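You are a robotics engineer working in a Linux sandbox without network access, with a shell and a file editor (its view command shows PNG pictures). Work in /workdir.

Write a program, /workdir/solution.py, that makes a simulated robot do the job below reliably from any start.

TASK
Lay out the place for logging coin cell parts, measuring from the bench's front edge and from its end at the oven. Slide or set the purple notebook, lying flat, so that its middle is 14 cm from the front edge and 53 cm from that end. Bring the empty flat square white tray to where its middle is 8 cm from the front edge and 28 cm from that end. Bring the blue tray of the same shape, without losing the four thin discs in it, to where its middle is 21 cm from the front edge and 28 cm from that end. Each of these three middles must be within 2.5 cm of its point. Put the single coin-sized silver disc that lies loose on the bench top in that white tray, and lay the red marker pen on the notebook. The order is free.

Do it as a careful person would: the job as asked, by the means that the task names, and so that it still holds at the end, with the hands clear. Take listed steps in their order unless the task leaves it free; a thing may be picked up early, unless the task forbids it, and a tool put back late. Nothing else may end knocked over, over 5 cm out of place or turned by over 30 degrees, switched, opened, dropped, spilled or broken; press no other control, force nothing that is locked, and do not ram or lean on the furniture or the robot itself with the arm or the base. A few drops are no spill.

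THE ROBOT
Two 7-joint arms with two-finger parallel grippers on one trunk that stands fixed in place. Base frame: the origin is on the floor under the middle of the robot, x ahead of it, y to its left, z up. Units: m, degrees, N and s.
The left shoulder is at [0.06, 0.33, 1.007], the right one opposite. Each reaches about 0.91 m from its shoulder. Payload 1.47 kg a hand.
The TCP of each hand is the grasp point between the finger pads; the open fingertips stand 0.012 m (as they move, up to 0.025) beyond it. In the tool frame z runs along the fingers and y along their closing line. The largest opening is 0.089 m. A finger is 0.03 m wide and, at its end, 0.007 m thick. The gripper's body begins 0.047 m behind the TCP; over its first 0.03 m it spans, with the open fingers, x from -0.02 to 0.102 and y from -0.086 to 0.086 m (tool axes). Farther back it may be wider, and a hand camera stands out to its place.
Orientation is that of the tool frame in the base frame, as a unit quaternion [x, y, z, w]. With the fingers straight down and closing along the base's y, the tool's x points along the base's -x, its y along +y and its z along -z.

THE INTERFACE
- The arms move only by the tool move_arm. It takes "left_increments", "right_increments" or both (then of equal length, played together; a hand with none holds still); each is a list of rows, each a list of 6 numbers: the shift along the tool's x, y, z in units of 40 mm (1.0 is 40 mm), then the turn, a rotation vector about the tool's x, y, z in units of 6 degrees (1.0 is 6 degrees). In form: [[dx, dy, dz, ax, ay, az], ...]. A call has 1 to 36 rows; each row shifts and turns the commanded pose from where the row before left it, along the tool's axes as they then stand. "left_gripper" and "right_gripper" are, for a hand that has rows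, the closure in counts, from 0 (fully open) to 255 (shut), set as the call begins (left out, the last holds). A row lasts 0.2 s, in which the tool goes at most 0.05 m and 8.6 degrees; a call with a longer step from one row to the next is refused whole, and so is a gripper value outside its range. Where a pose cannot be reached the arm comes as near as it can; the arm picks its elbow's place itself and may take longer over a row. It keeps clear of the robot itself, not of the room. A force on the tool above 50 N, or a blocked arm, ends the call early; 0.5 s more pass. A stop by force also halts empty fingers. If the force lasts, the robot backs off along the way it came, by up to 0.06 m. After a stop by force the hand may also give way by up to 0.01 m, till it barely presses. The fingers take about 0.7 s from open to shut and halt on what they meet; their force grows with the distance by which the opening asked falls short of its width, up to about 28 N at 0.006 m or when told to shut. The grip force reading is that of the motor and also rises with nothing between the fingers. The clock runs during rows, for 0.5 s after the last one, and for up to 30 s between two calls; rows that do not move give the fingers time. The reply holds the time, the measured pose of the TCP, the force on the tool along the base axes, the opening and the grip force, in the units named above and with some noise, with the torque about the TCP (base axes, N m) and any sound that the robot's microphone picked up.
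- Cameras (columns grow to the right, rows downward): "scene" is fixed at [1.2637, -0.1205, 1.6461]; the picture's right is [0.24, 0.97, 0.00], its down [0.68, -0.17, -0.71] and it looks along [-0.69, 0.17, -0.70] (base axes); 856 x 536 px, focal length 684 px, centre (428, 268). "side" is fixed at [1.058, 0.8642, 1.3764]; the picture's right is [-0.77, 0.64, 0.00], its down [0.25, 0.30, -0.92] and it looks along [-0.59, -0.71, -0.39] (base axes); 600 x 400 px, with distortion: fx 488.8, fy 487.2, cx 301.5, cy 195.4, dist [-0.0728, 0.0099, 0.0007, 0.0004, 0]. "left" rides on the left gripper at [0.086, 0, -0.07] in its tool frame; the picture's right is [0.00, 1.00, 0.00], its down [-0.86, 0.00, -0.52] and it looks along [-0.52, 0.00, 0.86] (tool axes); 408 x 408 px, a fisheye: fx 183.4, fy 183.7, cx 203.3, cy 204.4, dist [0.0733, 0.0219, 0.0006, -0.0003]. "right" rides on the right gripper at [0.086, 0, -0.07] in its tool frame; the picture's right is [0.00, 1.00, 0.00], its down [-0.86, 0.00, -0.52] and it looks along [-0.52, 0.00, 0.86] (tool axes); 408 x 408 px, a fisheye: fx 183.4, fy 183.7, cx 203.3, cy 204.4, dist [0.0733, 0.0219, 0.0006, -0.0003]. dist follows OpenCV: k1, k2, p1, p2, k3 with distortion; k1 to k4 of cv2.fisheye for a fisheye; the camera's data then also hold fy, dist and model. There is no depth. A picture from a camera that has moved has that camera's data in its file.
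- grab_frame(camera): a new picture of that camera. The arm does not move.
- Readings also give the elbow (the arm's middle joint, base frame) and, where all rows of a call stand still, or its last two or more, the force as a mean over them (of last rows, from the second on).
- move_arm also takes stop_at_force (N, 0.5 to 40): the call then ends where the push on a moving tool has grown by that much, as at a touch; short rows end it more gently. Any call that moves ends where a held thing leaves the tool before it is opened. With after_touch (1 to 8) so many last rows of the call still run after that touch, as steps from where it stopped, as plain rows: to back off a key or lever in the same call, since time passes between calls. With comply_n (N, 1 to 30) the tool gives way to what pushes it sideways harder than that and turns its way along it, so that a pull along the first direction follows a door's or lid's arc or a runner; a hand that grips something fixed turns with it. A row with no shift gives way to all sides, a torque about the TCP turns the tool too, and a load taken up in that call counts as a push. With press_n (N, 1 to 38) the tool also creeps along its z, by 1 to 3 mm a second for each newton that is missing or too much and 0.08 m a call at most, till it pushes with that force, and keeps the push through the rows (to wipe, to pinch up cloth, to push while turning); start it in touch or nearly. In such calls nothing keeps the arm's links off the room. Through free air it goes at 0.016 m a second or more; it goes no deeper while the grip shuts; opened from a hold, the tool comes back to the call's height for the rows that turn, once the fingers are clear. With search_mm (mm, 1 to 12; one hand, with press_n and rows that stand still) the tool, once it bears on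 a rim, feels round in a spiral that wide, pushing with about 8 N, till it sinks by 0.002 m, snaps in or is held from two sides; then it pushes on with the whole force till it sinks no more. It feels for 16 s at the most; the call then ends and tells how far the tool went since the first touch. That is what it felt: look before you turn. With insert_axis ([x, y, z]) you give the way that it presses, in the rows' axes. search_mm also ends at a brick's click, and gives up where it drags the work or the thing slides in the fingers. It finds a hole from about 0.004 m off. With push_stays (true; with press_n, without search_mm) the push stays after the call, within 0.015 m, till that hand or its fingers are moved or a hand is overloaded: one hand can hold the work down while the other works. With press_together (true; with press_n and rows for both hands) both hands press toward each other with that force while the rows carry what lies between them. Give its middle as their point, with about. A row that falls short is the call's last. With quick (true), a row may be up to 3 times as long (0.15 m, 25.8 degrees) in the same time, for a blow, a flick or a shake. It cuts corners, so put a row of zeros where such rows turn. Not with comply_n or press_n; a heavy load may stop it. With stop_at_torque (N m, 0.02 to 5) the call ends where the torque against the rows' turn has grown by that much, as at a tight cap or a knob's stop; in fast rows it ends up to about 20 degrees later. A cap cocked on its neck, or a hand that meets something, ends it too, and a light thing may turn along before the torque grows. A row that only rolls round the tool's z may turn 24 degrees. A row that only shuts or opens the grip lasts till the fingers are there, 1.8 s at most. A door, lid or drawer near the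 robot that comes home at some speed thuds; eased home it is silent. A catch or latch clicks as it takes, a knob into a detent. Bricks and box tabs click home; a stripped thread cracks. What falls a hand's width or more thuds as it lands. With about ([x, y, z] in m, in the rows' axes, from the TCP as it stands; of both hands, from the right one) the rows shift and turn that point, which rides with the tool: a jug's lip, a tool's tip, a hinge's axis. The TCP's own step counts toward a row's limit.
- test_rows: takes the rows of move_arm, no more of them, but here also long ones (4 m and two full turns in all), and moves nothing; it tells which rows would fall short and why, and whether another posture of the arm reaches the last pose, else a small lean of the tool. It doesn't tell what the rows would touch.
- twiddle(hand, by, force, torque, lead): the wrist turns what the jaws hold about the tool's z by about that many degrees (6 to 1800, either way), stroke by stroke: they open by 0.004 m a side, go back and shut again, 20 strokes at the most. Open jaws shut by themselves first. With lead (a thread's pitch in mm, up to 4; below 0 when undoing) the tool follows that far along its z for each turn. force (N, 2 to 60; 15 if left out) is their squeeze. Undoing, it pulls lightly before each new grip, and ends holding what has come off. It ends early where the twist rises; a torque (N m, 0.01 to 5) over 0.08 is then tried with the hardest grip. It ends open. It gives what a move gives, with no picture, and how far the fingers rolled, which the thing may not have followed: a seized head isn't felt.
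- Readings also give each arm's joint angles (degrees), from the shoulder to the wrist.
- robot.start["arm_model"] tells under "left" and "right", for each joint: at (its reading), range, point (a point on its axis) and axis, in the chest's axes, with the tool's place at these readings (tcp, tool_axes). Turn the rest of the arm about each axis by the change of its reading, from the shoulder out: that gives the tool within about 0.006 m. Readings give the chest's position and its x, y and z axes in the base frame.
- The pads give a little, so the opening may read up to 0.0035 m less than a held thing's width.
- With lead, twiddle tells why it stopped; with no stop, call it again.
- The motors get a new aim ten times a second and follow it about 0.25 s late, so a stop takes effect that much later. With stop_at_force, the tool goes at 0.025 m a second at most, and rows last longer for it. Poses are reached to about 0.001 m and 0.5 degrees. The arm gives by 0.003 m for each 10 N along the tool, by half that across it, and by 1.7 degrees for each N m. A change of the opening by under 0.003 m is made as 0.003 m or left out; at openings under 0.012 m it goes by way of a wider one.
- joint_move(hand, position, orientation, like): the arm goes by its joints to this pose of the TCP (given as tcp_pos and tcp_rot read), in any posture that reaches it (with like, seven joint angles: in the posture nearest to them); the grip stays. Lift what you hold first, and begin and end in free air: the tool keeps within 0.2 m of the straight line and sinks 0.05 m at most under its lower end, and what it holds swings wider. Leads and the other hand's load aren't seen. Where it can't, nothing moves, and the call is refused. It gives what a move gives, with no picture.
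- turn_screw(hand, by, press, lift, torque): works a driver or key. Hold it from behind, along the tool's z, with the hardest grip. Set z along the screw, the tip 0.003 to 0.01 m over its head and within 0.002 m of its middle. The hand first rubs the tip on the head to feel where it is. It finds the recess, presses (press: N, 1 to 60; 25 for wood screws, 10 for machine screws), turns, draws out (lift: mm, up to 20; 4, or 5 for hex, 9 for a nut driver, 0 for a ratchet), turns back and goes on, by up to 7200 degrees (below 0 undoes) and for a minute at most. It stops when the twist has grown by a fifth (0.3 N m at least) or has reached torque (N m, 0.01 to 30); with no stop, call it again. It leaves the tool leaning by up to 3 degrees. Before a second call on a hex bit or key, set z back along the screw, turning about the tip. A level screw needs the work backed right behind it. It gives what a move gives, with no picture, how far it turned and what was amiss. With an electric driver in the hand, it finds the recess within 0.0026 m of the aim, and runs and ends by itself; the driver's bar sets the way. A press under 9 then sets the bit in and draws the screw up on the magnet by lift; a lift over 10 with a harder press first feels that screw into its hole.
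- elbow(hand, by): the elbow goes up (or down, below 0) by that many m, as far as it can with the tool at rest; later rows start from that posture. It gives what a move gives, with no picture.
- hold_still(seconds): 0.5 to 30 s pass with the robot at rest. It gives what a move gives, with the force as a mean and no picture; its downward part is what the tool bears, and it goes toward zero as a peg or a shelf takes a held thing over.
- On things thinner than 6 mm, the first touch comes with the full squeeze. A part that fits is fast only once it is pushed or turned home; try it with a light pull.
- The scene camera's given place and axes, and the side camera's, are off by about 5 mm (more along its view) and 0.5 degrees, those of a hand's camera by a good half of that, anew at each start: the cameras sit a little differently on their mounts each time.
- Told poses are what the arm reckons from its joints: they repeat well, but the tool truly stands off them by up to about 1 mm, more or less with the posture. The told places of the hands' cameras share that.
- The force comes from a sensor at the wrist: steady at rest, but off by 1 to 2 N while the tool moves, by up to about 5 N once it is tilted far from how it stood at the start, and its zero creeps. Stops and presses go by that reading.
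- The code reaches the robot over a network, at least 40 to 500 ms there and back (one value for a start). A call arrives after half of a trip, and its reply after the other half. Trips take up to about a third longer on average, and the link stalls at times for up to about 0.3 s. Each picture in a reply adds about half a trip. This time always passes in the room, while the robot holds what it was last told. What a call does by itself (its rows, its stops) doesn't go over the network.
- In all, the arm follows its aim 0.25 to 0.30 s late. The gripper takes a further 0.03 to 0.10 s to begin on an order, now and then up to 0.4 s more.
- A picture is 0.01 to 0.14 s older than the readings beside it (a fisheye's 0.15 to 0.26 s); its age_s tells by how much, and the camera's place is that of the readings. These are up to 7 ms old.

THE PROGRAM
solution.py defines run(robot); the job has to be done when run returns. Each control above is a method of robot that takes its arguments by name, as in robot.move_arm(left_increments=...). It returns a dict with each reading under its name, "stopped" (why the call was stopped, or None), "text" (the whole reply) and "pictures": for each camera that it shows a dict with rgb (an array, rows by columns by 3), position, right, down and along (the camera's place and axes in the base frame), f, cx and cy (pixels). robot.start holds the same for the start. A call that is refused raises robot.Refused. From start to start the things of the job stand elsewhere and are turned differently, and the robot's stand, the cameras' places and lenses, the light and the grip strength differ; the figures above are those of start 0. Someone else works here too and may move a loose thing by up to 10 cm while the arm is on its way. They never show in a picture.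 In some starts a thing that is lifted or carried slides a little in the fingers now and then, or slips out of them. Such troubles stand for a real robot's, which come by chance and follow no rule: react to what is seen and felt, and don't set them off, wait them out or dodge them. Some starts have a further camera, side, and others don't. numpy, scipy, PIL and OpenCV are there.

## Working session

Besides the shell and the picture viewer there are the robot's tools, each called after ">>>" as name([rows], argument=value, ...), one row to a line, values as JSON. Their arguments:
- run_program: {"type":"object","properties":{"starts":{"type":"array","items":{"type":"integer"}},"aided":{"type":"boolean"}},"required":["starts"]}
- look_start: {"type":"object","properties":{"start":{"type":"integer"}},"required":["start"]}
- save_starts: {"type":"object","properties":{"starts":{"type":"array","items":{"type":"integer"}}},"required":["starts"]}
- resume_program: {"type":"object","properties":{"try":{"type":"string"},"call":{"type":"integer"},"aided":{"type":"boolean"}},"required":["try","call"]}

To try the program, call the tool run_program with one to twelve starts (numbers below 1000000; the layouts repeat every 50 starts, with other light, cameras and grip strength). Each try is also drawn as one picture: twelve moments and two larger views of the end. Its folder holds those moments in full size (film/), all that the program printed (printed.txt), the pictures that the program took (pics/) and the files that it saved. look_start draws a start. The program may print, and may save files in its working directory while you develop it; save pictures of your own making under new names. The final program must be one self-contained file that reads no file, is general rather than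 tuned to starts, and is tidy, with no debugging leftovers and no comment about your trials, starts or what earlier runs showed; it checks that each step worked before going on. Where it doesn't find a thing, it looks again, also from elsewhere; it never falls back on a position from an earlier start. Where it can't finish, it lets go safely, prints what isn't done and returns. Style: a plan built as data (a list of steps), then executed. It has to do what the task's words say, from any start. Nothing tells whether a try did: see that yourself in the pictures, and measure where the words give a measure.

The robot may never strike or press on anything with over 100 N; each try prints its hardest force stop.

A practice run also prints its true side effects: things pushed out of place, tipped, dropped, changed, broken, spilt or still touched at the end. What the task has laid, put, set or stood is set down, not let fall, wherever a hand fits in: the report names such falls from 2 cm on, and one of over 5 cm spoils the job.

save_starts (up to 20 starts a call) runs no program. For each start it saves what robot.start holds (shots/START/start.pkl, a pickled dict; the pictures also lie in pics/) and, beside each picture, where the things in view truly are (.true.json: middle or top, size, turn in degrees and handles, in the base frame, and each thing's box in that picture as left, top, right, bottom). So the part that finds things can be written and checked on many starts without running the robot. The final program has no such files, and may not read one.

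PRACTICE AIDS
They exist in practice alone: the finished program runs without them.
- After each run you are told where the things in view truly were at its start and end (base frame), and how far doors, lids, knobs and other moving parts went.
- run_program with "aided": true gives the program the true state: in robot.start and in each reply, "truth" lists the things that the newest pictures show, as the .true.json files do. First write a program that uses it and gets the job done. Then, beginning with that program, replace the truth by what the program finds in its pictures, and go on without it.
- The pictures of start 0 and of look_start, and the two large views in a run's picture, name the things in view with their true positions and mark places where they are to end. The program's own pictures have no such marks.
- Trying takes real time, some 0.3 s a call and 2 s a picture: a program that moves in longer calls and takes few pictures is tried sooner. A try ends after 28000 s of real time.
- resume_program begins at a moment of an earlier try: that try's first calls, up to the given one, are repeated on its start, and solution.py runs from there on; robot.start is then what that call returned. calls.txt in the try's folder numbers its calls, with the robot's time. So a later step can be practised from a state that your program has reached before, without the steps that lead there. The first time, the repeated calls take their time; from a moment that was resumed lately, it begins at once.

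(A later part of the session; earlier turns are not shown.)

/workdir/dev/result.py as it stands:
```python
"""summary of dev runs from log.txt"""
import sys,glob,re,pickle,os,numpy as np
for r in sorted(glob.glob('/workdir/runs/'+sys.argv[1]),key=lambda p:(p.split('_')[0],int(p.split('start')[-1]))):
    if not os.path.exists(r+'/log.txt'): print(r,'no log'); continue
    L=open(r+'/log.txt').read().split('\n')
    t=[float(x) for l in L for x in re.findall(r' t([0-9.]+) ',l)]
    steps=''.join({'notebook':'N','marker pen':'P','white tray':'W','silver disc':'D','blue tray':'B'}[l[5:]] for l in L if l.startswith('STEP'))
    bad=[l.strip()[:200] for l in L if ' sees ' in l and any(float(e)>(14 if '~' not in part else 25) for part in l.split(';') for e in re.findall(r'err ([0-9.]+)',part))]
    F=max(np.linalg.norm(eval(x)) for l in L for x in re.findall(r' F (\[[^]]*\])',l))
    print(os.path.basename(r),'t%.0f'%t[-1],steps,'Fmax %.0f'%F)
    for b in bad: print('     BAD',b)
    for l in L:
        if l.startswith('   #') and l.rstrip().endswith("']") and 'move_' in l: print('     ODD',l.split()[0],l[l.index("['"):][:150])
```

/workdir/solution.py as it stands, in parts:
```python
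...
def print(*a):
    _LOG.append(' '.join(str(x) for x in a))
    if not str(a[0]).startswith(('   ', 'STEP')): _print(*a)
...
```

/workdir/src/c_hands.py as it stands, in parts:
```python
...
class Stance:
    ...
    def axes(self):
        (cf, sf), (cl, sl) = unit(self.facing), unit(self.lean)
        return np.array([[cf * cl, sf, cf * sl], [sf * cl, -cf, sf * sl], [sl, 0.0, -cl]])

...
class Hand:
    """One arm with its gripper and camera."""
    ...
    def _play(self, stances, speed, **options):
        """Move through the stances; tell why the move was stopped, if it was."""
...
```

>>> run_program(starts=[10,11,13,14,15,16,17,18,19,20], aided=true)

```text
start 10: the program ran to its end; ended at 172 s after 103 calls; force stops 0; side effects: none; picture: runs/012_start10/film.png
truly, at the start (base frame, m): notebook middle [0.563, 0.325, 0.866], turned -90.0 degrees; front strip of the bench top [0.62, 0.6, 0.86], turned -90.0 degrees; cell parts tray middle [0.592, -0.353, 0.867], turned -79.0 degrees; cell parts tray middle [0.714, -0.327, 0.867], turned -21.0 degrees; coin cell can middle [0.659, -0.068, 0.861], turned 120.0 degrees; marker pen middle [0.56, -0.065, 0.869], turned -15.0 degrees
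truly, at the end (base frame, m): notebook middle [0.624, 0.09, 0.866], turned -89.0 degrees; front strip of the bench top [0.62, 0.6, 0.86], turned -90.0 degrees; cell parts tray middle [0.562, -0.17, 0.867], turned -90.0 degrees; cell parts tray middle [0.693, -0.172, 0.867], turned -1.0 degrees; coin cell can middle [0.561, -0.171, 0.865], turned 121.0 degrees; marker pen middle [0.628, 0.085, 0.882], turned 1.0 degrees; coin cell spacer middle [0.675, -0.187, 0.864], turned 0.0 degrees; coin cell spacer middle [0.675, -0.156, 0.864], turned 0.0 degrees; coin cell spacer middle [0.708, -0.187, 0.864], turned 0.0 degrees; coin cell spacer middle [0.708, -0.156, 0.864], turned 0.0 degrees; stirring rod middle [0.78, 0.15, 0.863], turned -88.0 degrees
truly, parts that move: mixer cup slides from 0 (shut) to 3 (open) mm: -0 at the start, -0 to -0 on the way, -0 at the end; top bench unit drawer slides from 0 (shut) to 475 (open) mm: 0 at the start, 0 to 0 on the way, 0 at the end; pellet press power button slides from 0 (shut) to 2 (open) mm: -0 at the start, -0 to -0 on the way, -0 at the end; pellet press release button slides from 0 (shut) to 2 (open) mm: -0 at the start, -0 to -0 on the way, -0 at the end; stirrer plate heat dial turns from 270 (shut) to 0 (open) degrees: 270 at the start, 270 to 270 on the way, 270 at the end; stirrer plate stir dial turns from 0 (shut) to 180 (open) degrees: 0 at the start, 0 to 0 on the way, 0 at the end
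Done: everything is in its place.

start 11: the program ran to its end; ended at 183 s after 117 calls; force stops 0; side effects: none; picture: runs/012_start11/film.png
truly, at the start (base frame, m): notebook middle [0.63, 0.231, 0.866], turned -90.0 degrees; front strip of the bench top [0.62, 0.65, 0.86], turned -90.0 degrees; cell parts tray middle [0.566, -0.2, 0.867], turned -71.0 degrees; cell parts tray middle [0.705, -0.221, 0.867], turned 11.0 degrees; coin cell can middle [0.745, -0.005, 0.861], turned -41.0 degrees; marker pen middle [0.577, -0.005, 0.869], turned 3.0 degrees; teaspoon middle [0.79, 0.78, 0.867], turned -86.0 degrees; coin cell spacer middle [0.685, -0.209, 0.864], turned 11.0 degrees; coin cell spacer middle [0.691, -0.24, 0.864], turned 11.0 degrees; coin cell spacer middle [0.718, -0.203, 0.864], turned 11.0 degrees
truly, at the end (base frame, m): notebook middle [0.622, 0.14, 0.866], turned -89.0 degrees; front strip of the bench top [0.62, 0.65, 0.86], turned -90.0 degrees; cell parts tray middle [0.561, -0.117, 0.867], turned -90.0 degrees; cell parts tray middle [0.69, -0.116, 0.867], turned 0.0 degrees; coin cell can middle [0.56, -0.117, 0.865], turned -41.0 degrees; marker pen middle [0.625, 0.139, 0.882], turned 1.0 degrees; coin cell spacer middle [0.673, -0.133, 0.864], turned 0.0 degrees; coin cell spacer middle [0.673, -0.102, 0.864], turned 0.0 degrees; coin cell spacer middle [0.706, -0.133, 0.864], turned 0.0 degrees; coin cell spacer middle [0.706, -0.102, 0.864], turned 0.0 degrees; stirring rod middle [0.78, 0.2, 0.863], turned -88.0 degrees
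truly, parts that move: mixer cup slides from 0 (shut) to 3 (open) mm: -0 at the start, -0 to -0 on the way, -0 at the end; pellet press power button slides from 0 (shut) to 2 (open) mm: -0 at the start, -0 to -0 on the way, -0 at the end; pellet press release button slides from 0 (shut) to 2 (open) mm: -0 at the start, -0 to -0 on the way, -0 at the end; pellet press start button slides from 0 (shut) to 2 (open) mm: -0 at the start, -0 to -0 on the way, -0 at the end; pellet press guard door turns from 0 (shut) to 115 (open) degrees: 0 at the start, 0 to 0 on the way, 0 at the end; top bench unit drawer slides from 0 (shut) to 475 (open) mm: 0 at the start, 0 to 0 on the way, 0 at the end; stirrer plate heat dial turns from 270 (shut) to 0 (open) degrees: 270 at the start, 270 to 270 on the way, 270 at the end; second bench unit drawer slides from 0 (shut) to 475 (open) mm: 0 at the start, 0 to 0 on the way, 0 at the end
Done: everything is in its place.

start 13: the program ran to its end; ended at 220 s after 131 calls; force stops 0; side effects: none; picture: runs/012_start13/film.png
truly, at the start (base frame, m): notebook middle [0.659, 0.384, 0.866], turned -90.0 degrees; front strip of the bench top [0.62, 0.6, 0.86], turned -90.0 degrees; cell parts tray middle [0.54, -0.258, 0.867], turned -126.0 degrees; cell parts tray middle [0.688, -0.314, 0.867], turned -43.0 degrees; coin cell can middle [0.739, -0.07, 0.861], turned -19.0 degrees; marker pen middle [0.544, -0.07, 0.869], turned 178.0 degrees; coin cell spacer middle [0.665, -0.314, 0.864], turned -43.0 degrees; coin cell spacer middle [0.686, -0.292, 0.864], turned -43.0 degrees; coin cell spacer middle [0.689, -0.337, 0.864], turned -43.0 degrees; coin cell spacer middle [0.71, -0.314, 0.864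], turned -43.0 degrees
truly, at the end (base frame, m): notebook middle [0.625, 0.085, 0.866], turned -89.0 degrees; front strip of the bench top [0.62, 0.6, 0.86], turned -90.0 degrees; cell parts tray middle [0.562, -0.166, 0.867], turned -90.0 degrees; cell parts tray middle [0.691, -0.17, 0.867], turned 0.0 degrees; coin cell can middle [0.56, -0.165, 0.865], turned -6.0 degrees; marker pen middle [0.63, 0.09, 0.882], turned -177.0 degrees; coin cell spacer middle [0.675, -0.186, 0.864], turned 0.0 degrees; coin cell spacer middle [0.675, -0.155, 0.864], turned 0.0 degrees; coin cell spacer middle [0.708, -0.186, 0.864], turned 0.0 degrees; coin cell spacer middle [0.708, -0.155, 0.864], turned 0.0 degrees; stirring rod middle [0.78, 0.15, 0.863], turned -88.0 degrees
truly, parts that move: mixer cup slides from 0 (shut) to 3 (open) mm: -0 at the start, -0 to -0 on the way, -0 at the end; top bench unit drawer slides from 0 (shut) to 475 (open) mm: 0 at the start, 0 to 0 on the way, 0 at the end; pellet press power button slides from 0 (shut) to 2 (open) mm: -0 at the start, -0 to -0 on the way, -0 at the end; pellet press release button slides from 0 (shut) to 2 (open) mm: -0 at the start, -0 to -0 on the way, -0 at the end; pellet press guard door turns from 0 (shut) to 115 (open) degrees: 0 at the start, 0 to 0 on the way, 0 at the end; pellet press start button slides from 0 (shut) to 2 (open) mm: -0 at the start, -0 to -0 on the way, -0 at the end; stirrer plate heat dial turns from 270 (shut) to 0 (open) degrees: 270 at the start, 270 to 270 on the way, 270 at the end; second bench unit drawer slides from 0 (shut) to 475 (open) mm: 0 at the start, 0 to 0 on the way, 0 at the end
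Done: everything is in its place.

start 14: the program ran to its end; ended at 206 s after 129 calls; force stops 0; side effects: none; picture: runs/012_start14/film.png
truly, at the start (base frame, m): notebook middle [0.644, 0.385, 0.866], turned -90.0 degrees; front strip of the bench top [0.62, 0.6, 0.86], turned -90.0 degrees; cell parts tray middle [0.534, -0.271, 0.867], turned -55.0 degrees; cell parts tray middle [0.74, -0.323, 0.867], turned -119.0 degrees; coin cell can middle [0.709, -0.076, 0.861], turned -147.0 degrees; marker pen middle [0.588, -0.065, 0.869], turned 175.0 degrees; stirring rod middle [0.78, 0.15, 0.863], turned -88.0 degrees; coin cell spacer middle [0.718, -0.329, 0.864], turned -119.0 degrees; coin cell spacer middle [0.734, -0.3, 0.864], turned -119.0 degrees
truly, at the end (base frame, m): notebook middle [0.628, 0.086, 0.866], turned -90.0 degrees; front strip of the bench top [0.62, 0.6, 0.86], turned -90.0 degrees; cell parts tray middle [0.56, -0.164, 0.867], turned -89.0 degrees; cell parts tray middle [0.692, -0.167, 0.867], turned -90.0 degrees; coin cell can middle [0.559, -0.163, 0.865], turned -147.0 degrees; marker pen middle [0.632, 0.083, 0.882], turned -180.0 degrees; coin cell spacer middle [0.676, -0.183, 0.864], turned -90.0 degrees; coin cell spacer middle [0.677, -0.15, 0.864], turned -90.0 degrees; coin cell spacer middle [0.707, -0.183, 0.864], turned -90.0 degrees; coin cell spacer middle [0.707, -0.15, 0.864], turned -90.0 degrees; stirring rod middle [0.78, 0.15, 0.863], turned -88.0 degrees
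truly, parts that move: mixer cup slides from 0 (shut) to 3 (open) mm: -0 at the start, -0 to -0 on the way, -0 at the end; top bench unit drawer slides from 0 (shut) to 475 (open) mm: 0 at the start, 0 to 0 on the way, 0 at the end; pellet press power button slides from 0 (shut) to 2 (open) mm: -0 at the start, -0 to -0 on the way, -0 at the end; pellet press release button slides from 0 (shut) to 2 (open) mm: -0 at the start, -0 to -0 on the way, -0 at the end; pellet press start button slides from 0 (shut) to 2 (open) mm: -0 at the start, -0 to -0 on the way, -0 at the end; stirrer plate heat dial turns from 270 (shut) to 0 (open) degrees: 270 at the start, 270 to 270 on the way, 270 at the end; pellet press guard door turns from 0 (shut) to 115 (open) degrees: 0 at the start, 0 to 0 on the way, 0 at the end; stirrer plate stir dial turns from 0 (shut) to 180 (open) degrees: 0 at the start, 0 to 0 on the way, 0 at the end
Done: everything is in its place.

start 15: the program ran to its end; ended at 207 s after 123 calls; force stops 0; side effects: none; picture: runs/012_start15/film.png
truly, at the start (base frame, m): notebook middle [0.524, 0.227, 0.866], turned -90.0 degrees; front strip of the bench top [0.57, 0.65, 0.86], turned -90.0 degrees; cell parts tray middle [0.51, -0.24, 0.867], turned -90.0 degrees; cell parts tray middle [0.626, -0.21, 0.867], turned -175.0 degrees; coin cell can middle [0.673, -0.018, 0.861], turned -43.0 degrees; marker pen middle [0.489, -0.05, 0.869], turned 179.0 degrees; coin cell spacer middle [0.609, -0.196, 0.864], turned -175.0 degrees; coin cell spacer middle [0.611, -0.226, 0.864], turned -175.0 degrees; coin cell spacer middle [0.641, -0.193, 0.864], turned -175.0 degrees; coin cell spacer middle [0.644, -0.224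, 0.864], turned -175.0 degrees
truly, at the end (base frame, m): notebook middle [0.574, 0.14, 0.866], turned -88.0 degrees; front strip of the bench top [0.57, 0.65, 0.86], turned -90.0 degrees; cell parts tray middle [0.514, -0.117, 0.867], turned -90.0 degrees; cell parts tray middle [0.643, -0.118, 0.867], turned -180.0 degrees; coin cell can middle [0.513, -0.119, 0.865], turned -38.0 degrees; marker pen middle [0.579, 0.134, 0.883], turned -179.0 degrees; coin cell spacer middle [0.627, -0.133, 0.864], turned -180.0 degrees; coin cell spacer middle [0.627, -0.102, 0.864], turned -180.0 degrees; coin cell spacer middle [0.66, -0.133, 0.864], turned -180.0 degrees; coin cell spacer middle [0.66, -0.102, 0.864], turned -180.0 degrees; stirring rod middle [0.73, 0.2, 0.863], turned -88.0 degrees
truly, parts that move: mixer cup slides from 0 (shut) to 3 (open) mm: -0 at the start, -0 to -0 on the way, -0 at the end; stirrer plate heat dial turns from 270 (shut) to 0 (open) degrees: 270 at the start, 270 to 270 on the way, 270 at the end; stirrer plate stir dial turns from 0 (shut) to 180 (open) degrees: 0 at the start, 0 to 0 on the way, 0 at the end; top bench unit drawer slides from 0 (shut) to 475 (open) mm: 0 at the start, 0 to 0 on the way, 0 at the end; pellet press power button slides from 0 (shut) to 2 (open) mm: -0 at the start, -0 to -0 on the way, -0 at the end; pellet press release button slides from 0 (shut) to 2 (open) mm: -0 at the start, -0 to -0 on the way, -0 at the end; pellet press start button slides from 0 (shut) to 2 (open) mm: -0 at the start, -0 to -0 on the way, -0 at the end
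marker pen: the marker pen is not where it was last seen
Done: everything is in its place.

start 16: the program ran to its end; ended at 232 s after 121 calls; force stops 0; side effects: none; picture: runs/012_start16/film.png
truly, at the start (base frame, m): notebook middle [0.61, 0.555, 0.866], turned -90.0 degrees; front strip of the bench top [0.62, 0.7, 0.86], turned -90.0 degrees; cell parts tray middle [0.569, -0.231, 0.867], turned 69.0 degrees; cell parts tray middle [0.68, -0.19, 0.867], turned -90.0 degrees; coin cell can middle [0.71, 0.002, 0.861], turned -159.0 degrees; marker pen middle [0.56, 0.035, 0.869], turned -15.0 degrees
truly, at the end (base frame, m): notebook middle [0.625, 0.184, 0.866], turned -90.0 degrees; front strip of the bench top [0.62, 0.7, 0.86], turned -90.0 degrees; cell parts tray middle [0.561, -0.069, 0.867], turned 90.0 degrees; cell parts tray middle [0.692, -0.067, 0.867], turned -90.0 degrees; coin cell can middle [0.562, -0.068, 0.865], turned -160.0 degrees; marker pen middle [0.63, 0.182, 0.882], turned 1.0 degrees; coin cell spacer middle [0.676, -0.084, 0.864], turned -90.0 degrees; stirring rod middle [0.78, 0.25, 0.863], turned -88.0 degrees; coin cell spacer middle [0.707, -0.084, 0.864], turned -90.0 degrees; coin cell spacer middle [0.676, -0.051, 0.864], turned -90.0 degrees; coin cell spacer middle [0.707, -0.051, 0.864], turned -90.0 degrees
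truly, parts that move: mixer cup slides from 0 (shut) to 3 (open) mm: -0 at the start, -0 to -0 on the way, -0 at the end; pellet press power button slides from 0 (shut) to 2 (open) mm: -0 at the start, -0 to -0 on the way, -0 at the end; pellet press release button slides from 0 (shut) to 2 (open) mm: -0 at the start, -0 to -0 on the way, -0 at the end; top bench unit drawer slides from 0 (shut) to 475 (open) mm: 0 at the start, 0 to 0 on the way, 0 at the end; pellet press start button slides from 0 (shut) to 2 (open) mm: -0 at the start, -0 to -0 on the way, -0 at the end; pellet press guard door turns from 0 (shut) to 115 (open) degrees: 0 at the start, 0 to 0 on the way, 0 at the end; stirrer plate heat dial turns from 270 (shut) to 0 (open) degrees: 270 at the start, 270 to 270 on the way, 270 at the end; stirrer plate stir dial turns from 0 (shut) to 180 (open) degrees: 0 at the start, 0 to 0 on the way, 0 at the end
notebook: the notebook is not where it was last seen
Done: everything is in its place.

start 17: the program ran to its end; ended at 181 s after 119 calls; force stops 0; side effects: none; picture: runs/012_start17/film.png
truly, at the start (base frame, m): notebook middle [0.586, 0.42, 0.866], turned -90.0 degrees; front strip of the bench top [0.62, 0.65, 0.86], turned -90.0 degrees; cell parts tray middle [0.518, -0.271, 0.867], turned -94.0 degrees; cell parts tray middle [0.712, -0.275, 0.867], turned 167.0 degrees; coin cell can middle [0.667, -0.011, 0.861], turned -58.0 degrees; marker pen middle [0.546, -0.018, 0.869], turned 160.0 degrees; coin cell spacer middle [0.693, -0.286, 0.864], turned 167.0 degrees; coin cell spacer middle [0.7, -0.256, 0.864], turned 167.0 degrees; coin cell spacer middle [0.725, -0.293, 0.864], turned 167.0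 degrees; coin cell spacer middle [0.732, -0.263, 0.864], turned 167.0 degrees; stirring rod middle [0.78, 0.2, 0.863], turned -88.0 degrees
truly, at the end (base frame, m): notebook middle [0.624, 0.134, 0.866], turned -90.0 degrees; front strip of the bench top [0.62, 0.65, 0.86], turned -90.0 degrees; cell parts tray middle [0.564, -0.118, 0.867], turned -90.0 degrees; cell parts tray middle [0.691, -0.12, 0.867], turned 180.0 degrees; coin cell can middle [0.561, -0.116, 0.865], turned -61.0 degrees; marker pen middle [0.628, 0.134, 0.882], turned -180.0 degrees; coin cell spacer middle [0.675, -0.135, 0.864], turned 180.0 degrees; coin cell spacer middle [0.675, -0.104, 0.864], turned 180.0 degrees; coin cell spacer middle [0.708, -0.135, 0.864], turned 180.0 degrees; coin cell spacer middle [0.709, -0.104, 0.864], turned 180.0 degrees; stirring rod middle [0.78, 0.2, 0.863], turned -88.0 degrees
truly, parts that move: mixer cup slides from 0 (shut) to 3 (open) mm: -0 at the start, -0 to -0 on the way, -0 at the end; pellet press power button slides from 0 (shut) to 2 (open) mm: -0 at the start, -0 to -0 on the way, -0 at the end; pellet press release button slides from 0 (shut) to 2 (open) mm: -0 at the start, -0 to -0 on the way, -0 at the end; pellet press start button slides from 0 (shut) to 2 (open) mm: -0 at the start, -0 to -0 on the way, -0 at the end; pellet press guard door turns from 0 (shut) to 115 (open) degrees: 0 at the start, 0 to 0 on the way, 0 at the end; stirrer plate heat dial turns from 270 (shut) to 0 (open) degrees: 270 at the start, 270 to 270 on the way, 270 at the end; stirrer plate stir dial turns from 0 (shut) to 180 (open) degrees: 0 at the start, 0 to 0 on the way, 0 at the end
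Done: everything is in its place.

start 18: the program ran to its end; ended at 195 s after 119 calls; force stops 0; side effects: none; picture: runs/012_start18/film.png
truly, at the start (base frame, m): notebook middle [0.536, 0.293, 0.866], turned -90.0 degrees; front strip of the bench top [0.57, 0.65, 0.86], turned -90.0 degrees; cell parts tray middle [0.506, -0.223, 0.867], turned 147.0 degrees; cell parts tray middle [0.629, -0.2, 0.867], turned -4.0 degrees; coin cell can middle [0.672, -0.038, 0.861], turned 129.0 degrees; marker pen middle [0.51, -0.015, 0.869], turned -15.0 degrees; coin cell spacer middle [0.611, -0.215, 0.864], turned -4.0 degrees; coin cell spacer middle [0.613, -0.184, 0.864], turned -4.0 degrees; coin cell spacer middle [0.644, -0.217, 0.864], turned -4.0 degrees; coin cell spacer middle [0.646, -0.186, 0.864], turned -4.0 degrees; stirring rod middle [0.73, 0.2, 0.863], turned -88.0 degrees; pellet press power button middle [0.83, 0.145, 0.955], slid to -0.0 (shut 0.0, open 0.002); pellet press release button middle [0.857, 0.145, 0.976], slid to -0.0 (shut 0.0, open 0.002)
truly, at the end (base frame, m): notebook middle [0.573, 0.139, 0.866], turned -90.0 degrees; front strip of the bench top [0.57, 0.65, 0.86], turned -90.0 degrees; cell parts tray middle [0.512, -0.119, 0.867], turned -179.0 degrees; cell parts tray middle [0.64, -0.116, 0.867], turned 0.0 degrees; coin cell can middle [0.505, -0.12, 0.865], turned 137.0 degrees; marker pen middle [0.576, 0.133, 0.882], turned 0.0 degrees; coin cell spacer middle [0.623, -0.132, 0.864], turned 0.0 degrees; coin cell spacer middle [0.623, -0.101, 0.864], turned 0.0 degrees; coin cell spacer middle [0.656, -0.132, 0.864], turned 0.0 degrees; coin cell spacer middle [0.656, -0.101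, 0.864], turned 0.0 degrees; stirring rod middle [0.73, 0.2, 0.863], turned -88.0 degrees
truly, parts that move: pellet press power button slides from 0 (shut) to 2 (open) mm: -0 at the start, -0 to -0 on the way, -0 at the end; pellet press release button slides from 0 (shut) to 2 (open) mm: -0 at the start, -0 to -0 on the way, -0 at the end; mixer cup slides from 0 (shut) to 3 (open) mm: -0 at the start, -0 to -0 on the way, -0 at the end; stirrer plate heat dial turns from 270 (shut) to 0 (open) degrees: 270 at the start, 270 to 270 on the way, 270 at the end; stirrer plate stir dial turns from 0 (shut) to 180 (open) degrees: 0 at the start, 0 to 0 on the way, 0 at the end; top bench unit drawer slides from 0 (shut) to 475 (open) mm: 0 at the start, 0 to 0 on the way, 0 at the end; pellet press start button slides from 0 (shut) to 2 (open) mm: -0 at the start, -0 to -0 on the way, -0 at the end
Done: everything is in its place.

start 19: the program ran to its end; ended at 269 s after 135 calls; force stops 1, the hardest at 50 N; side effects: none; picture: runs/012_start19/film.png
truly, at the start (base frame, m): notebook middle [0.583, 0.498, 0.866], turned -90.0 degrees; front strip of the bench top [0.62, 0.7, 0.86], turned -90.0 degrees; cell parts tray middle [0.534, -0.169, 0.867], turned -176.0 degrees; cell parts tray middle [0.69, -0.205, 0.867], turned 18.0 degrees; coin cell can middle [0.725, 0.028, 0.861], turned -39.0 degrees; marker pen middle [0.539, 0.027, 0.869], turned -164.0 degrees
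truly, at the end (base frame, m): notebook middle [0.631, 0.183, 0.866], turned -91.0 degrees; front strip of the bench top [0.62, 0.7, 0.86], turned -90.0 degrees; cell parts tray middle [0.566, -0.068, 0.867], turned -180.0 degrees; cell parts tray middle [0.694, -0.073, 0.867], turned 89.0 degrees; coin cell can middle [0.567, -0.068, 0.865], turned -50.0 degrees; marker pen middle [0.636, 0.179, 0.882], turned 179.0 degrees; coin cell spacer middle [0.679, -0.089, 0.864], turned 89.0 degrees; stirring rod middle [0.78, 0.25, 0.863], turned -88.0 degrees; coin cell spacer middle [0.71, -0.09, 0.864], turned 89.0 degrees; coin cell spacer middle [0.68, -0.056, 0.864], turned 89.0 degrees; coin cell spacer middle [0.711, -0.057, 0.864], turned 89.0 degrees
truly, parts that move: mixer cup slides from 0 (shut) to 3 (open) mm: -0 at the start, -0 to -0 on the way, -0 at the end; pellet press power button slides from 0 (shut) to 2 (open) mm: -0 at the start, -0 to -0 on the way, -0 at the end; pellet press release button slides from 0 (shut) to 2 (open) mm: -0 at the start, -0 to -0 on the way, -0 at the end; pellet press start button slides from 0 (shut) to 2 (open) mm: -0 at the start, -0 to -0 on the way, -0 at the end; pellet press guard door turns from 0 (shut) to 115 (open) degrees: 0 at the start, 0 to 0 on the way, 0 at the end; top bench unit drawer slides from 0 (shut) to 475 (open) mm: 0 at the start, 0 to 0 on the way, 0 at the end; stirrer plate heat dial turns from 270 (shut) to 0 (open) degrees: 270 at the start, 270 to 270 on the way, 270 at the end; second bench unit drawer slides from 0 (shut) to 475 (open) mm: 0 at the start, 0 to 0 on the way, 0 at the end
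Done: everything is in its place.

start 20: the program ran to its end; ended at 229 s after 153 calls; force stops 0; side effects: none; picture: runs/012_start20/film.png
truly, at the start (base frame, m): notebook middle [0.634, 0.566, 0.866], turned -90.0 degrees; front strip of the bench top [0.62, 0.7, 0.86], turned -90.0 degrees; cell parts tray middle [0.543, -0.226, 0.867], turned 102.0 degrees; cell parts tray middle [0.723, -0.23, 0.867], turned 42.0 degrees; coin cell can middle [0.71, 0.017, 0.861], turned 78.0 degrees; marker pen middle [0.56, 0.035, 0.869], turned -15.0 degrees; stirring rod middle [0.78, 0.25, 0.863], turned -88.0 degrees; coin cell spacer middle [0.7, -0.23, 0.864], turned 42.0 degrees; coin cell spacer middle [0.725, -0.208, 0.864], turned 42.0 degrees; coin cell spacer middle [0.721, -0.253, 0.864], turned 42.0 degrees
truly, at the end (base frame, m): notebook middle [0.627, 0.186, 0.866], turned -89.0 degrees; front strip of the bench top [0.62, 0.7, 0.86], turned -90.0 degrees; cell parts tray middle [0.561, -0.067, 0.867], turned 90.0 degrees; cell parts tray middle [0.691, -0.067, 0.867], turned 90.0 degrees; coin cell can middle [0.561, -0.067, 0.865], turned 86.0 degrees; marker pen middle [0.631, 0.182, 0.882], turned 1.0 degrees; coin cell spacer middle [0.677, -0.084, 0.864], turned 90.0 degrees; stirring rod middle [0.78, 0.25, 0.863], turned -88.0 degrees; coin cell spacer middle [0.708, -0.084, 0.864], turned 90.0 degrees; coin cell spacer middle [0.677, -0.051, 0.864], turned 90.0 degrees; coin cell spacer middle [0.708, -0.051, 0.864], turned 90.0 degrees
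truly, parts that move: mixer cup slides from 0 (shut) to 3 (open) mm: -0 at the start, -0 to -0 on the way, -0 at the end; pellet press power button slides from 0 (shut) to 2 (open) mm: -0 at the start, -0 to -0 on the way, -0 at the end; pellet press release button slides from 0 (shut) to 2 (open) mm: -0 at the start, -0 to -0 on the way, -0 at the end; top bench unit drawer slides from 0 (shut) to 475 (open) mm: 0 at the start, 0 to 0 on the way, 0 at the end; pellet press start button slides from 0 (shut) to 2 (open) mm: -0 at the start, -0 to -0 on the way, -0 at the end; pellet press guard door turns from 0 (shut) to 115 (open) degrees: 0 at the start, 0 to 0 on the way, 0 at the end; stirrer plate heat dial turns from 270 (shut) to 0 (open) degrees: 270 at the start, 270 to 270 on the way, 270 at the end; stirrer plate stir dial turns from 0 (shut) to 180 (open) degrees: 0 at the start, 0 to 0 on the way, 0 at the end
Done: everything is in its place.
```

```bash
cd /workdir && python3 dev/result.py '012_*'; cut -c1-260 runs/012_start19/log.txt | grep -v thin | grep -B6 -A14 -E "50 N|exceed|above|limit" | cut -c1-260 | head -40
```

```text
012_start10 t172 NPWDB Fmax 10
012_start11 t183 NPWDDB Fmax 11
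012_start13 t220 NNPWDDB Fmax 11
012_start14 t206 NNPWDDB Fmax 11
012_start15 t207 NPPWDDB Fmax 12
     BAD #35 v10 sees white tray~ [ 0.508 -0.248] 89 err 8.0; marker pen [ 0.51  -0.095] 180 err 25.2 (0.2s)
012_start16 t232 NNPWDDB Fmax 11
012_start17 t181 NPWDDB Fmax 11
012_start18 t194 NPWDDB Fmax 12
012_start19 t269 NPWDDDB Fmax 12
     ODD #75 ['stops so far: 1, the hardest at 50 N']
     ODD #76 ['stops so far: 1, the hardest at 50 N']
     ODD #77 ['stops so far: 1, the hardest at 50 N']
     ODD #78 ['stops so far: 1, the hardest at 50 N']
     ODD #80 ['stops so far: 1, the hardest at 50 N']
     ODD #82 ['stops so far: 1, the hardest at 50 N']
     ODD #84 ['stops so far: 1, the hardest at 50 N']
     ODD #85 ['stops so far: 1, the hardest at 50 N']
     ODD #86 ['stops so far: 1, the hardest at 50 N']
     ODD #87 ['stops so far: 1, the hardest at 50 N']
     ODD #88 ['stops so far: 1, the hardest at 50 N']
     ODD #89 ['stops so far: 1, the hardest at 50 N']
     ODD #90 ['stops so far: 1, the hardest at 50 N']
     ODD #91 ['stops so far: 1, the hardest at 50 N']
     ODD #92 ['stops so far: 1, the hardest at 50 N']
     ODD #94 ['stops so far: 1, the hardest at 50 N']
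     ODD #96 ['stops so far: 1, the hardest at 50 N']
     ODD #97 ['stops so far: 1, the hardest at 50 N']
     ODD #98 ['stops so far: 1, the hardest at 50 N']
     ODD #100 ['stops so far: 1, the hardest at 50 N']
     ODD #101 ['stops so far: 1, the hardest at 50 N']
     ODD #102 ['stops so far: 1, the hardest at 50 N']
     ODD #104 ['stops so far: 1, the hardest at 50 N']
     ODD #105 ['stops so far: 1, the hardest at 50 N']
     ODD #106 ['stops so far: 1, the hardest at 50 N']
     ODD #107 ['stops so far: 1, the hardest at 50 N']
     ODD #109 ['stops so far: 1, the hardest at 50 N']
     ODD #110 ['stops so far: 1, the hardest at 50 N']
     ODD #112 ['stops so far: 1, the hardest at 50 N']
     ODD #113 ['stops so far: 1, the hardest at 50 N']
     ODD #114 ['stops so far: 1, the hardest at 50 N']
     ODD #116 ['stops so far: 1, the hardest at 50 N']
     ODD #117 ['stops so far: 1, the hardest at 50 N']
     ODD #118 ['stops so far: 1, the hardest at 50 N']
     ODD #119 ['stops so far: 1, the hardest at 50 N']
     ODD #120 ['stops so far: 1, the hardest at 50 N']
     ODD #121 ['stops so far: 1, the hardest at 50 N']
     ODD #122 ['stops so far: 1, the hardest at 50 N']
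     ODD #124 ['stops so far: 1, the hardest at 50 N']
     ODD #125 ['stops so far: 1, the hardest at 50 N']
     ODD #127 ['stops so far: 1, the hardest at 50 N']
     ODD #128 ['stops so far: 1, the hardest at 50 N']
     ODD #130 ['stops so far: 1, the hardest at 50 N']
     ODD #132 ['stops so far: 1, the hardest at 50 N']
     ODD #133 ['stops so far: 1, the hardest at 50 N']
     ODD #135 ['stops so far: 1, the hardest at 50 N']
012_start20 t228 NPWDDBNP Fmax 11
   #70 v19 sees blue tray~ [ 0.69  -0.207] 18 err 2.5; silver disc [0.726 0.028] 0 err 1.1 (0.2s)
   #71 t147.3 move_ l n1 {'left_gripper': 254} pos [0.7293, 0.0268, 0.9369] w 0.0000 F [-0.3, 0.3, -0.2] q [15, 41, 13, 70, -11, 49, 5]  
   #72 t148.8 move_ l n3  pos [0.7303, 0.0271, 0.9051] w 0.0000 F [-0.2, 0.2, -0.1] q [15, 43, 12, 72, -11, 45, 5]  
   #73 t151.4 move_ l n9 {'stop_at_force': 3.0} pos [0.7299, 0.0269, 0.8886] w 0.0000 F [-0.2, 0.2, 0.3] q [16, 44, 12, 73, -12, 43, 5]  8 (left hand): the force on the tool changed by as much as was asked; the c 
   #74 t153.1 move_ l n3 {'press_n': 4.0} pos [0.7313, 0.0261, 0.8886] w 0.0000 F [-0.5, 0.3, 4.4] q [16, 44, 12, 73, -12, 43, 5]  
      TRUE silver disc now [0.691, 0.047, 0.861] yaw -53.0 tilt 0 (was [0.726, 0.027, 0.861] yaw -39.0)
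   #75 t155.2 move_ l n8 {'press_n': 4.0} pos [0.695, 0.0428, 0.8889] w 0.0000 F [-0.4, 0.2, 0.3] q [14, 35, 12, 88, -11, 36, 6]  6 (left hand): the force on the tool passed its limit at 50 N (the readings ['stops so far: 1, the hardest at 50 N']
   #76 t156.9 move_ l n3  pos [0.6949, 0.0422, 0.9399] w 0.0000 F [-0.1, -0.4, -0.3] q [13, 32, 13, 85, -10, 43, 5]  ['stops so far: 1, the hardest at 50 N']
   #77 t158.7 move_ l n1 {'left_gripper': 0} pos [0.6949, 0.0423, 0.9395] w 0.0889 F [-0.3, 0.2, -0.1] q [13, 32, 13, 85, -10, 43, 5]  ['stops so far: 1, the hardest at 50 N']
   #78 t160.3 move_ l n3  pos [0.613, 0.0801, 0.9603] w 0.0889 F [-0.1, 0.0, -0.6] q [10, 16, 15, 102, -6, 46, 4]  ['stops so far: 1, the hardest at 50 N']
   #79 v20 sees notebook [0.632 0.181] -1 err 2.3; white tray [ 0.568 -0.068] 0 err 1.7; silver disc [0.691 0.047] 0 err 0.2 (0.2s)
STEP silver disc
   #80 t162.5 move_ l n1  pos [0.6497, 0.0654, 0.961] w 0.0889 F [-0.4, 0.2, -0.4] q [12, 24, 14, 91, -8, 50, 4]  ['stops so far: 1, the hardest at 50 N']
   #81 v21 sees notebook [0.632 0.181] -2 err 2.3; blue tray~ [ 0.691 -0.209] 18 err 4.2; white tray [ 0.568 -0.068] 0 err 1.5; silver disc [0.691 0.047] 0 err 0.2 (0.3s)
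   #82 t165.4 move_ l n2  pos [0.6982, 0.0437, 0.9385] w 0.0889 F [-0.1, 0.1, -0.6] q [14, 36, 13, 75, -10, 53, 5]  ['stops so far: 1, the hardest at 50 N']
   #83 v22 sees blue tray~ [ 0.69  -0.208] 18 err 2.6; silver disc [0.691 0.047] 0 err 0.2 (0.2s)
   #84 t168.1 move_ l n1 {'left_gripper': 254} pos [0.6985, 0.0436, 0.9387] w 0.0000 F [-0.1, 0.1, -0.2] q [14, 36, 13, 75, -10, 53, 5]  ['stops so far: 1, the hardest at 50 N']
   #85 t169.7 move_ l n3  pos [0.6983, 0.0434, 0.9066] w 0.0000 F [-0.1, 0.0, 0.0] q [14, 38, 13, 78, -10, 49, 5]  ['stops so far: 1, the hardest at 50 N']
   #86 t172.6 move_ l n9 {'stop_at_force': 3.0} pos [0.6992, 0.0433, 0.8884] w 0.0000 F [-0.1, 0.4, 0.7] q [15, 39, 12, 79, -10, 47, 5]  9 (left hand): the force on the tool changed by as much as was asked; the c ['stops so far: 1, the hardest at 50 N']
   #87 t174.2 move_ l n3 {'press_n': 4.0} pos [0.6997, 0.0427, 0.8885] w 0.0000 F [-1.5, 0.9, 4.5] q [15, 39, 12, 79, -11, 46, 5]  ['stops so far: 1, the hardest at 50 N']
      TRUE silver disc now [0.663, 0.058, 0.861] yaw -51.0 tilt 0 (was [0.692, 0.046, 0.862] yaw -53.0)
   #88 t176.2 move_ l n5 {'press_n': 4.0} pos [0.6644, 0.0572, 0.8879] w 0.0000 F [2.3, -0.5, 7.0] q [13, 31, 13, 92, -10, 41, 6]  ['stops so far: 1, the hardest at 50 N']
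   #89 t177.7 move_ l n3  pos [0.663, 0.0576, 0.9318] w 0.0000 F [-0.1, 0.2, -0.1] q [13, 28, 13, 89, -9, 47, 6]  ['stops so far: 1, the hardest at 50 N']
   #90 t178.9 move_ l n1  pos [0.6639, 0.0566, 0.9379] w 0.0000 F [-0.2, 0.1, -0.2] q [13, 28, 14, 88, -8, 48, 5]  ['stops so far: 1, the hardest at 50 N']
   #91 t180.9 move_ l n1 {'left_gripper': 0} pos [0.664, 0.0567, 0.9383] w 0.0889 F [-0.2, 0.2, -0.4] q [13, 28, 14, 88, -8, 48, 5]  ['stops so far: 1, the hardest at 50 N']
   #92 t182.5 move_ l n2  pos [0.613, 0.0801, 0.9612] w 0.0889 F [0.0, 0.2, 0.0] q [10, 16, 15, 101, -5, 47, 3]  ['stops so far: 1, the hardest at 50 N']
   #93 v23 sees notebook [0.632 0.179] -1 err 3.6; white tray [ 0.567 -0.068] 1 err 1.5; silver disc [0.661 0.059] 0 err 0.4 (0.2s)
STEP silver disc
   #94 t186.1 move_ l n4  pos [0.6611, 0.0595, 0.9354] w 0.0889 F [-0.2, 0.3, -0.1] q [18, 41, 10, 62, -6, 76, 27]  ['stops so far: 1, the hardest at 50 N']
   #95 v24 sees notebook [0.632 0.181] -1 err 2.3; silver disc [0.661 0.06 ] 0 err 1.2 (0.2s)
   #96 t189.0 move_ l n1  pos [0.6606, 0.0598, 0.9356] w 0.0889 F [-0.3, 0.2, -0.1] q [18, 41, 10, 63, -6, 76, 26]  ['stops so far: 1, the hardest at 50 N']
   #97 t190.6 move_ l n1 {'left_gripper': 139} pos [0.6606, 0.0599, 0.9357] w 0.0405 F [-0.3, 0.3, 0.0] q [18, 41, 10, 63, -6, 76, 26]  ['stops so far: 1, the hardest at 50 N']
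   #98 t195.5 move_ l n19 {'stop_at_force': 3.0} pos [0.6606, 0.0599, 0.8847] w 0.0405 F [-0.4, 0.2, 0.7] q [17, 43, 9, 69, -6, 68, 27]  19 (left hand): the force on the tool changed by as much as was asked; the  ['stops so far: 1, the hardest at 50 N']
   #99 v25 sees silver disc [0.661 0.06 ] 0 err 1.2 (0.1s)
   #100 t197.8 move_ l n1 {'left_gripper': 255} pos [0.6612, 0.0601, 0.8859] w 0.0200 F [0.1, 0.7, 2.6] q [17, 42, 9, 69, -6, 68, 27]  ['stops so far: 1, the hardest at 50 N']
      TRUE silver disc now [0.66, 0.06, 0.881] yaw -50.0 tilt 0 (was [0.661, 0.06, 0.861] yaw -50.0)
   #101 t199.3 move_ l n3  pos [0.6608, 0.0602, 0.9057] w 0.0200 F [-0.2, 0.2, -0.1] q [18, 42, 9, 67, -6, 71, 27]  ['stops so far: 1, the hardest at 50 N']
      TRUE silver disc now [0.567, -0.068, 0.882] yaw -50.0 tilt 0 (was [0.66, 0.06, 0.881] yaw -50.0)
   #102 t202.3 move_ l n10  pos [0.5675, -0.0679, 0.906] w 0.0200 F [-0.3, 0.0, -0.3] q [30, 38, 11, 73, -7, 69, 42]  ['stops so far: 1, the hardest at 50 N']
   #103 v26 sees  (0.1s)
```

```bash
cd /workdir && sed -i "s/if l.startswith('   #') and l.rstrip().endswith(\"'\]\") and 'move_' in l:/if l.startswith('   #') and l.rstrip().endswith(\"']\") and 'move_' in l and not re.search(r\"\\\\['stops so far[^']*'\\\\]\", l):/" dev/result.py && python3 dev/result.py '012_start19'; grep -h -A0 "press_n': 4" runs/01[12]_*/log.txt | grep -v ' n3 ' | sed -E 's/ q \[[^]]*\]//; s/^ *//' | cut -c1-120; cat src/a_head.py src/b_vision.py src/c_hands.py > solution.py; cat >> solution.py <<'E'
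def run(robot):
    h = Hand(robot, "left")
    s0 = h.stance
    print(s0)
    d = np.array([-0.055, 0.025, 0])
    def show(tag, st):
        print(tag, h.reading['time_s'], h.reading['left_tcp_pos'], h.reading['left_wrist_force'], (st or '')[:110])
    down = (s0.axes.T @ [0, 0, -1.0]).tolist()
    for tag, speed, opt in (('axis', 0.05, dict(insert_axis=down)), ('axis+stop', 0.025, dict(insert_axis=down, stop_at_force=10)),
                            ('stop', 0.025, dict(stop_at_force=10)), ('slow', 0.025, {})):
        try:
            for way in (1, -1):
                show(tag + ' press', h._play([h.stance] * 3, 0.05, press_n=4.0, **{k: v for k, v in opt.items() if k == 'insert_axis'}))
                s = h.stance
                show(tag + ' drag %d' % way, h._play([replace(s, heel=s.heel + way * d)], speed, press_n=4.0, **opt))
        except robot.Refused as e:
            print(tag, 'REFUSED', e)
E
```

```text
012_start19 t269 NPWDDDB Fmax 12
--
#101 t188.6 move_ r n16 {'press_n': 4.0} pos [0.653, -0.0272, 0.8885] w 0.0000 F [6.3, 0.6, 15.4]  
--
--
#72 t134.7 move_ r n10 {'press_n': 4.0} pos [0.6621, -0.0449, 0.8881] w 0.0000 F [3.2, 1.4, 9.0]  
--
--
#74 t124.5 move_ r n9 {'press_n': 4.0} pos [0.6512, -0.0308, 0.8879] w 0.0000 F [2.9, -1.2, 8.1]  
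--
--
#86 t130.0 move_ r n4 {'press_n': 4.0} pos [0.6458, -0.0144, 0.887] w 0.0000 F [1.3, 0.4, 5.4]  
--
--
#72 t119.4 move_ r n11 {'press_n': 4.0} pos [0.6603, -0.0408, 0.888] w 0.0000 F [3.8, 1.8, 9.5]  
--
--
#86 t149.8 move_ r n8 {'press_n': 4.0} pos [0.6772, -0.0793, 0.8877] w 0.0000 F [2.7, 0.7, 8.7]  
--
--
#86 t141.7 move_ r n5 {'press_n': 4.0} pos [0.6775, -0.0922, 0.8882] w 0.0000 F [2.8, 1.5, 8.5]  
--
--
#78 t138.7 move_ r n5 {'press_n': 4.0} pos [0.6442, -0.0159, 0.8886] w 0.0000 F [2.8, -0.4, 7.6]  
--
--
#79 t158.6 move_ l n8 {'press_n': 4.0} pos [0.659, 0.0424, 0.8882] w 0.0000 F [2.2, -1.6, 8.1]  
--
--
#74 t117.8 move_ r n4 {'press_n': 4.0} pos [0.6449, -0.0135, 0.8868] w 0.0000 F [0.4, -0.2, 7.2]  
--
--
--
--
#75 t155.2 move_ l n8 {'press_n': 4.0} pos [0.695, 0.0428, 0.8889] w 0.0000 F [-0.4, 0.2, 0.3]  6 (left hand): the force
--
--
#88 t176.2 move_ l n5 {'press_n': 4.0} pos [0.6644, 0.0572, 0.8879] w 0.0000 F [2.3, -0.5, 7.0]  ['stops so far: 1, the 
--
--
#74 t119.3 move_ l n7 {'press_n': 4.0} pos [0.6605, 0.0441, 0.8878] w 0.0000 F [3.8, -1.3, 8.8]  
```

>>> resume_program(try="012_start19", call=73)

```text
start 19: the program ran to its end; ended at 186 s after 16 calls; force stops 0; side effects: cell can1 is still touched; picture: runs/013_start19/film.png
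truly, at the start (base frame, m): notebook middle [0.583, 0.498, 0.866], turned -90.0 degrees; front strip of the bench top [0.62, 0.7, 0.86], turned -90.0 degrees; cell parts tray middle [0.534, -0.169, 0.867], turned -176.0 degrees; cell parts tray middle [0.69, -0.205, 0.867], turned 18.0 degrees; coin cell can middle [0.725, 0.028, 0.861], turned -39.0 degrees; marker pen middle [0.539, 0.027, 0.869], turned -164.0 degrees
truly, at the end (base frame, m): notebook middle [0.631, 0.183, 0.866], turned -91.0 degrees; front strip of the bench top [0.62, 0.7, 0.86], turned -90.0 degrees; cell parts tray middle [0.566, -0.068, 0.867], turned -180.0 degrees; cell parts tray middle [0.69, -0.205, 0.867], turned 18.0 degrees; coin cell can middle [0.688, 0.046, 0.868], turned -51.0 degrees; marker pen middle [0.636, 0.179, 0.882], turned 179.0 degrees; vortex mixer middle [0.867, 0.03, 0.897], turned -90.0 degrees; mixer cup middle [0.87, 0.03, 0.942], slid to -0.0 (shut 0.0, open 0.003); top bench unit drawer middle [0.75, 0.0, 0.688], slid to 0.0 (shut 0.0, open 0.475); stirring rod middle [0.78, 0.25, 0.863], turned -88.0 degrees; coin cell spacer middle [0.7, -0.186, 0.864], turned 18.0 degrees; coin cell spacer middle [0.669, -0.196, 0.864], turned 18.0 degrees; pellet press power button middle [0.88, 0.195, 0.955], slid to -0.0 (shut 0.0, open 0.002); coin cell spacer middle [0.71, -0.215, 0.864], turned 18.0 degrees; coin cell spacer middle [0.679, -0.226, 0.864], turned 18.0 degrees; pellet press release button middle [0.907, 0.195, 0.976], slid to -0.0 (shut 0.0, open 0.002)
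truly, parts that move: mixer cup slides from 0 (shut) to 3 (open) mm: -0 at the start, -0 to -0 on the way, -0 at the end; pellet press power button slides from 0 (shut) to 2 (open) mm: -0 at the start, -0 to -0 on the way, -0 at the end; pellet press release button slides from 0 (shut) to 2 (open) mm: -0 at the start, -0 to -0 on the way, -0 at the end; pellet press start button slides from 0 (shut) to 2 (open) mm: -0 at the start, -0 to -0 on the way, -0 at the end; top bench unit drawer slides from 0 (shut) to 475 (open) mm: 0 at the start, 0 to 0 on the way, 0 at the end; pellet press guard door turns from 0 (shut) to 115 (open) degrees: 0 at the start, 0 to 0 on the way, 0 at the end; stirrer plate heat dial turns from 270 (shut) to 0 (open) degrees: 270 at the start, 270 to 270 on the way, 270 at the end; second bench unit drawer slides from 0 (shut) to 475 (open) mm: 0 at the start, 0 to 0 on the way, 0 at the end
Stance(heel=array([0.72509822, 0.02928038, 0.8603763 ]), facing=-24.768744796245766, lean=20.011997469032067)
axis press 153.1 [0.7304, 0.0266, 0.8888] [-0.2, 0.0, 4.8] 
axis drag 1 155.5 [0.6751, 0.0513, 0.8886] [1.1, -0.4, 3.9] 
axis press 157.1 [0.6751, 0.0513, 0.8885] [0.8, -0.4, 4.3] 
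axis drag -1 159.5 [0.7292, 0.027, 0.8898] [-2.7, 1.3, 5.2] 
axis+stop press 161.1 [0.7295, 0.0269, 0.8899] [-1.0, 0.3, 3.7] 
axis+stop drag 1 164.7 [0.6743, 0.0529, 0.8886] [1.3, -0.5, 3.8] 
axis+stop press 166.3 [0.6743, 0.0529, 0.8885] [1.1, -0.5, 4.1] 
axis+stop drag -1 167.9 [0.6822, 0.048, 0.8886] [0.7, -0.2, 1.6] stopped in row 4 (left hand): the force on the tool changed by as much as was asked; the commanded pose now li
stop press 169.5 [0.6834, 0.0476, 0.8886] [-1.1, 0.5, 3.2] 
stop drag 1 171.5 [0.6701, 0.0539, 0.8888] [-0.5, 0.5, 1.6] stopped in row 6 (left hand): the force on the tool changed by as much as was asked; the commanded pose now li
stop press 173.1 [0.6717, 0.0533, 0.8886] [-0.8, 0.5, 3.4] 
stop drag -1 175.8 [0.699, 0.04, 0.8891] [-0.1, 0.1, -0.1] stopped in row 9 (left hand): the force on the tool changed by as much as was asked; the commanded pose now li
slow press 177.4 [0.7008, 0.0395, 0.889] [-1.4, 1.1, 4.3] 
slow drag 1 181.0 [0.6484, 0.0638, 0.8885] [1.0, -1.1, 7.4] 
slow press 182.6 [0.6479, 0.0642, 0.8885] [1.7, -1.3, 6.3] 
slow drag -1 186.2 [0.698, 0.0408, 0.8911] [-1.1, 0.9, 2.6]
```

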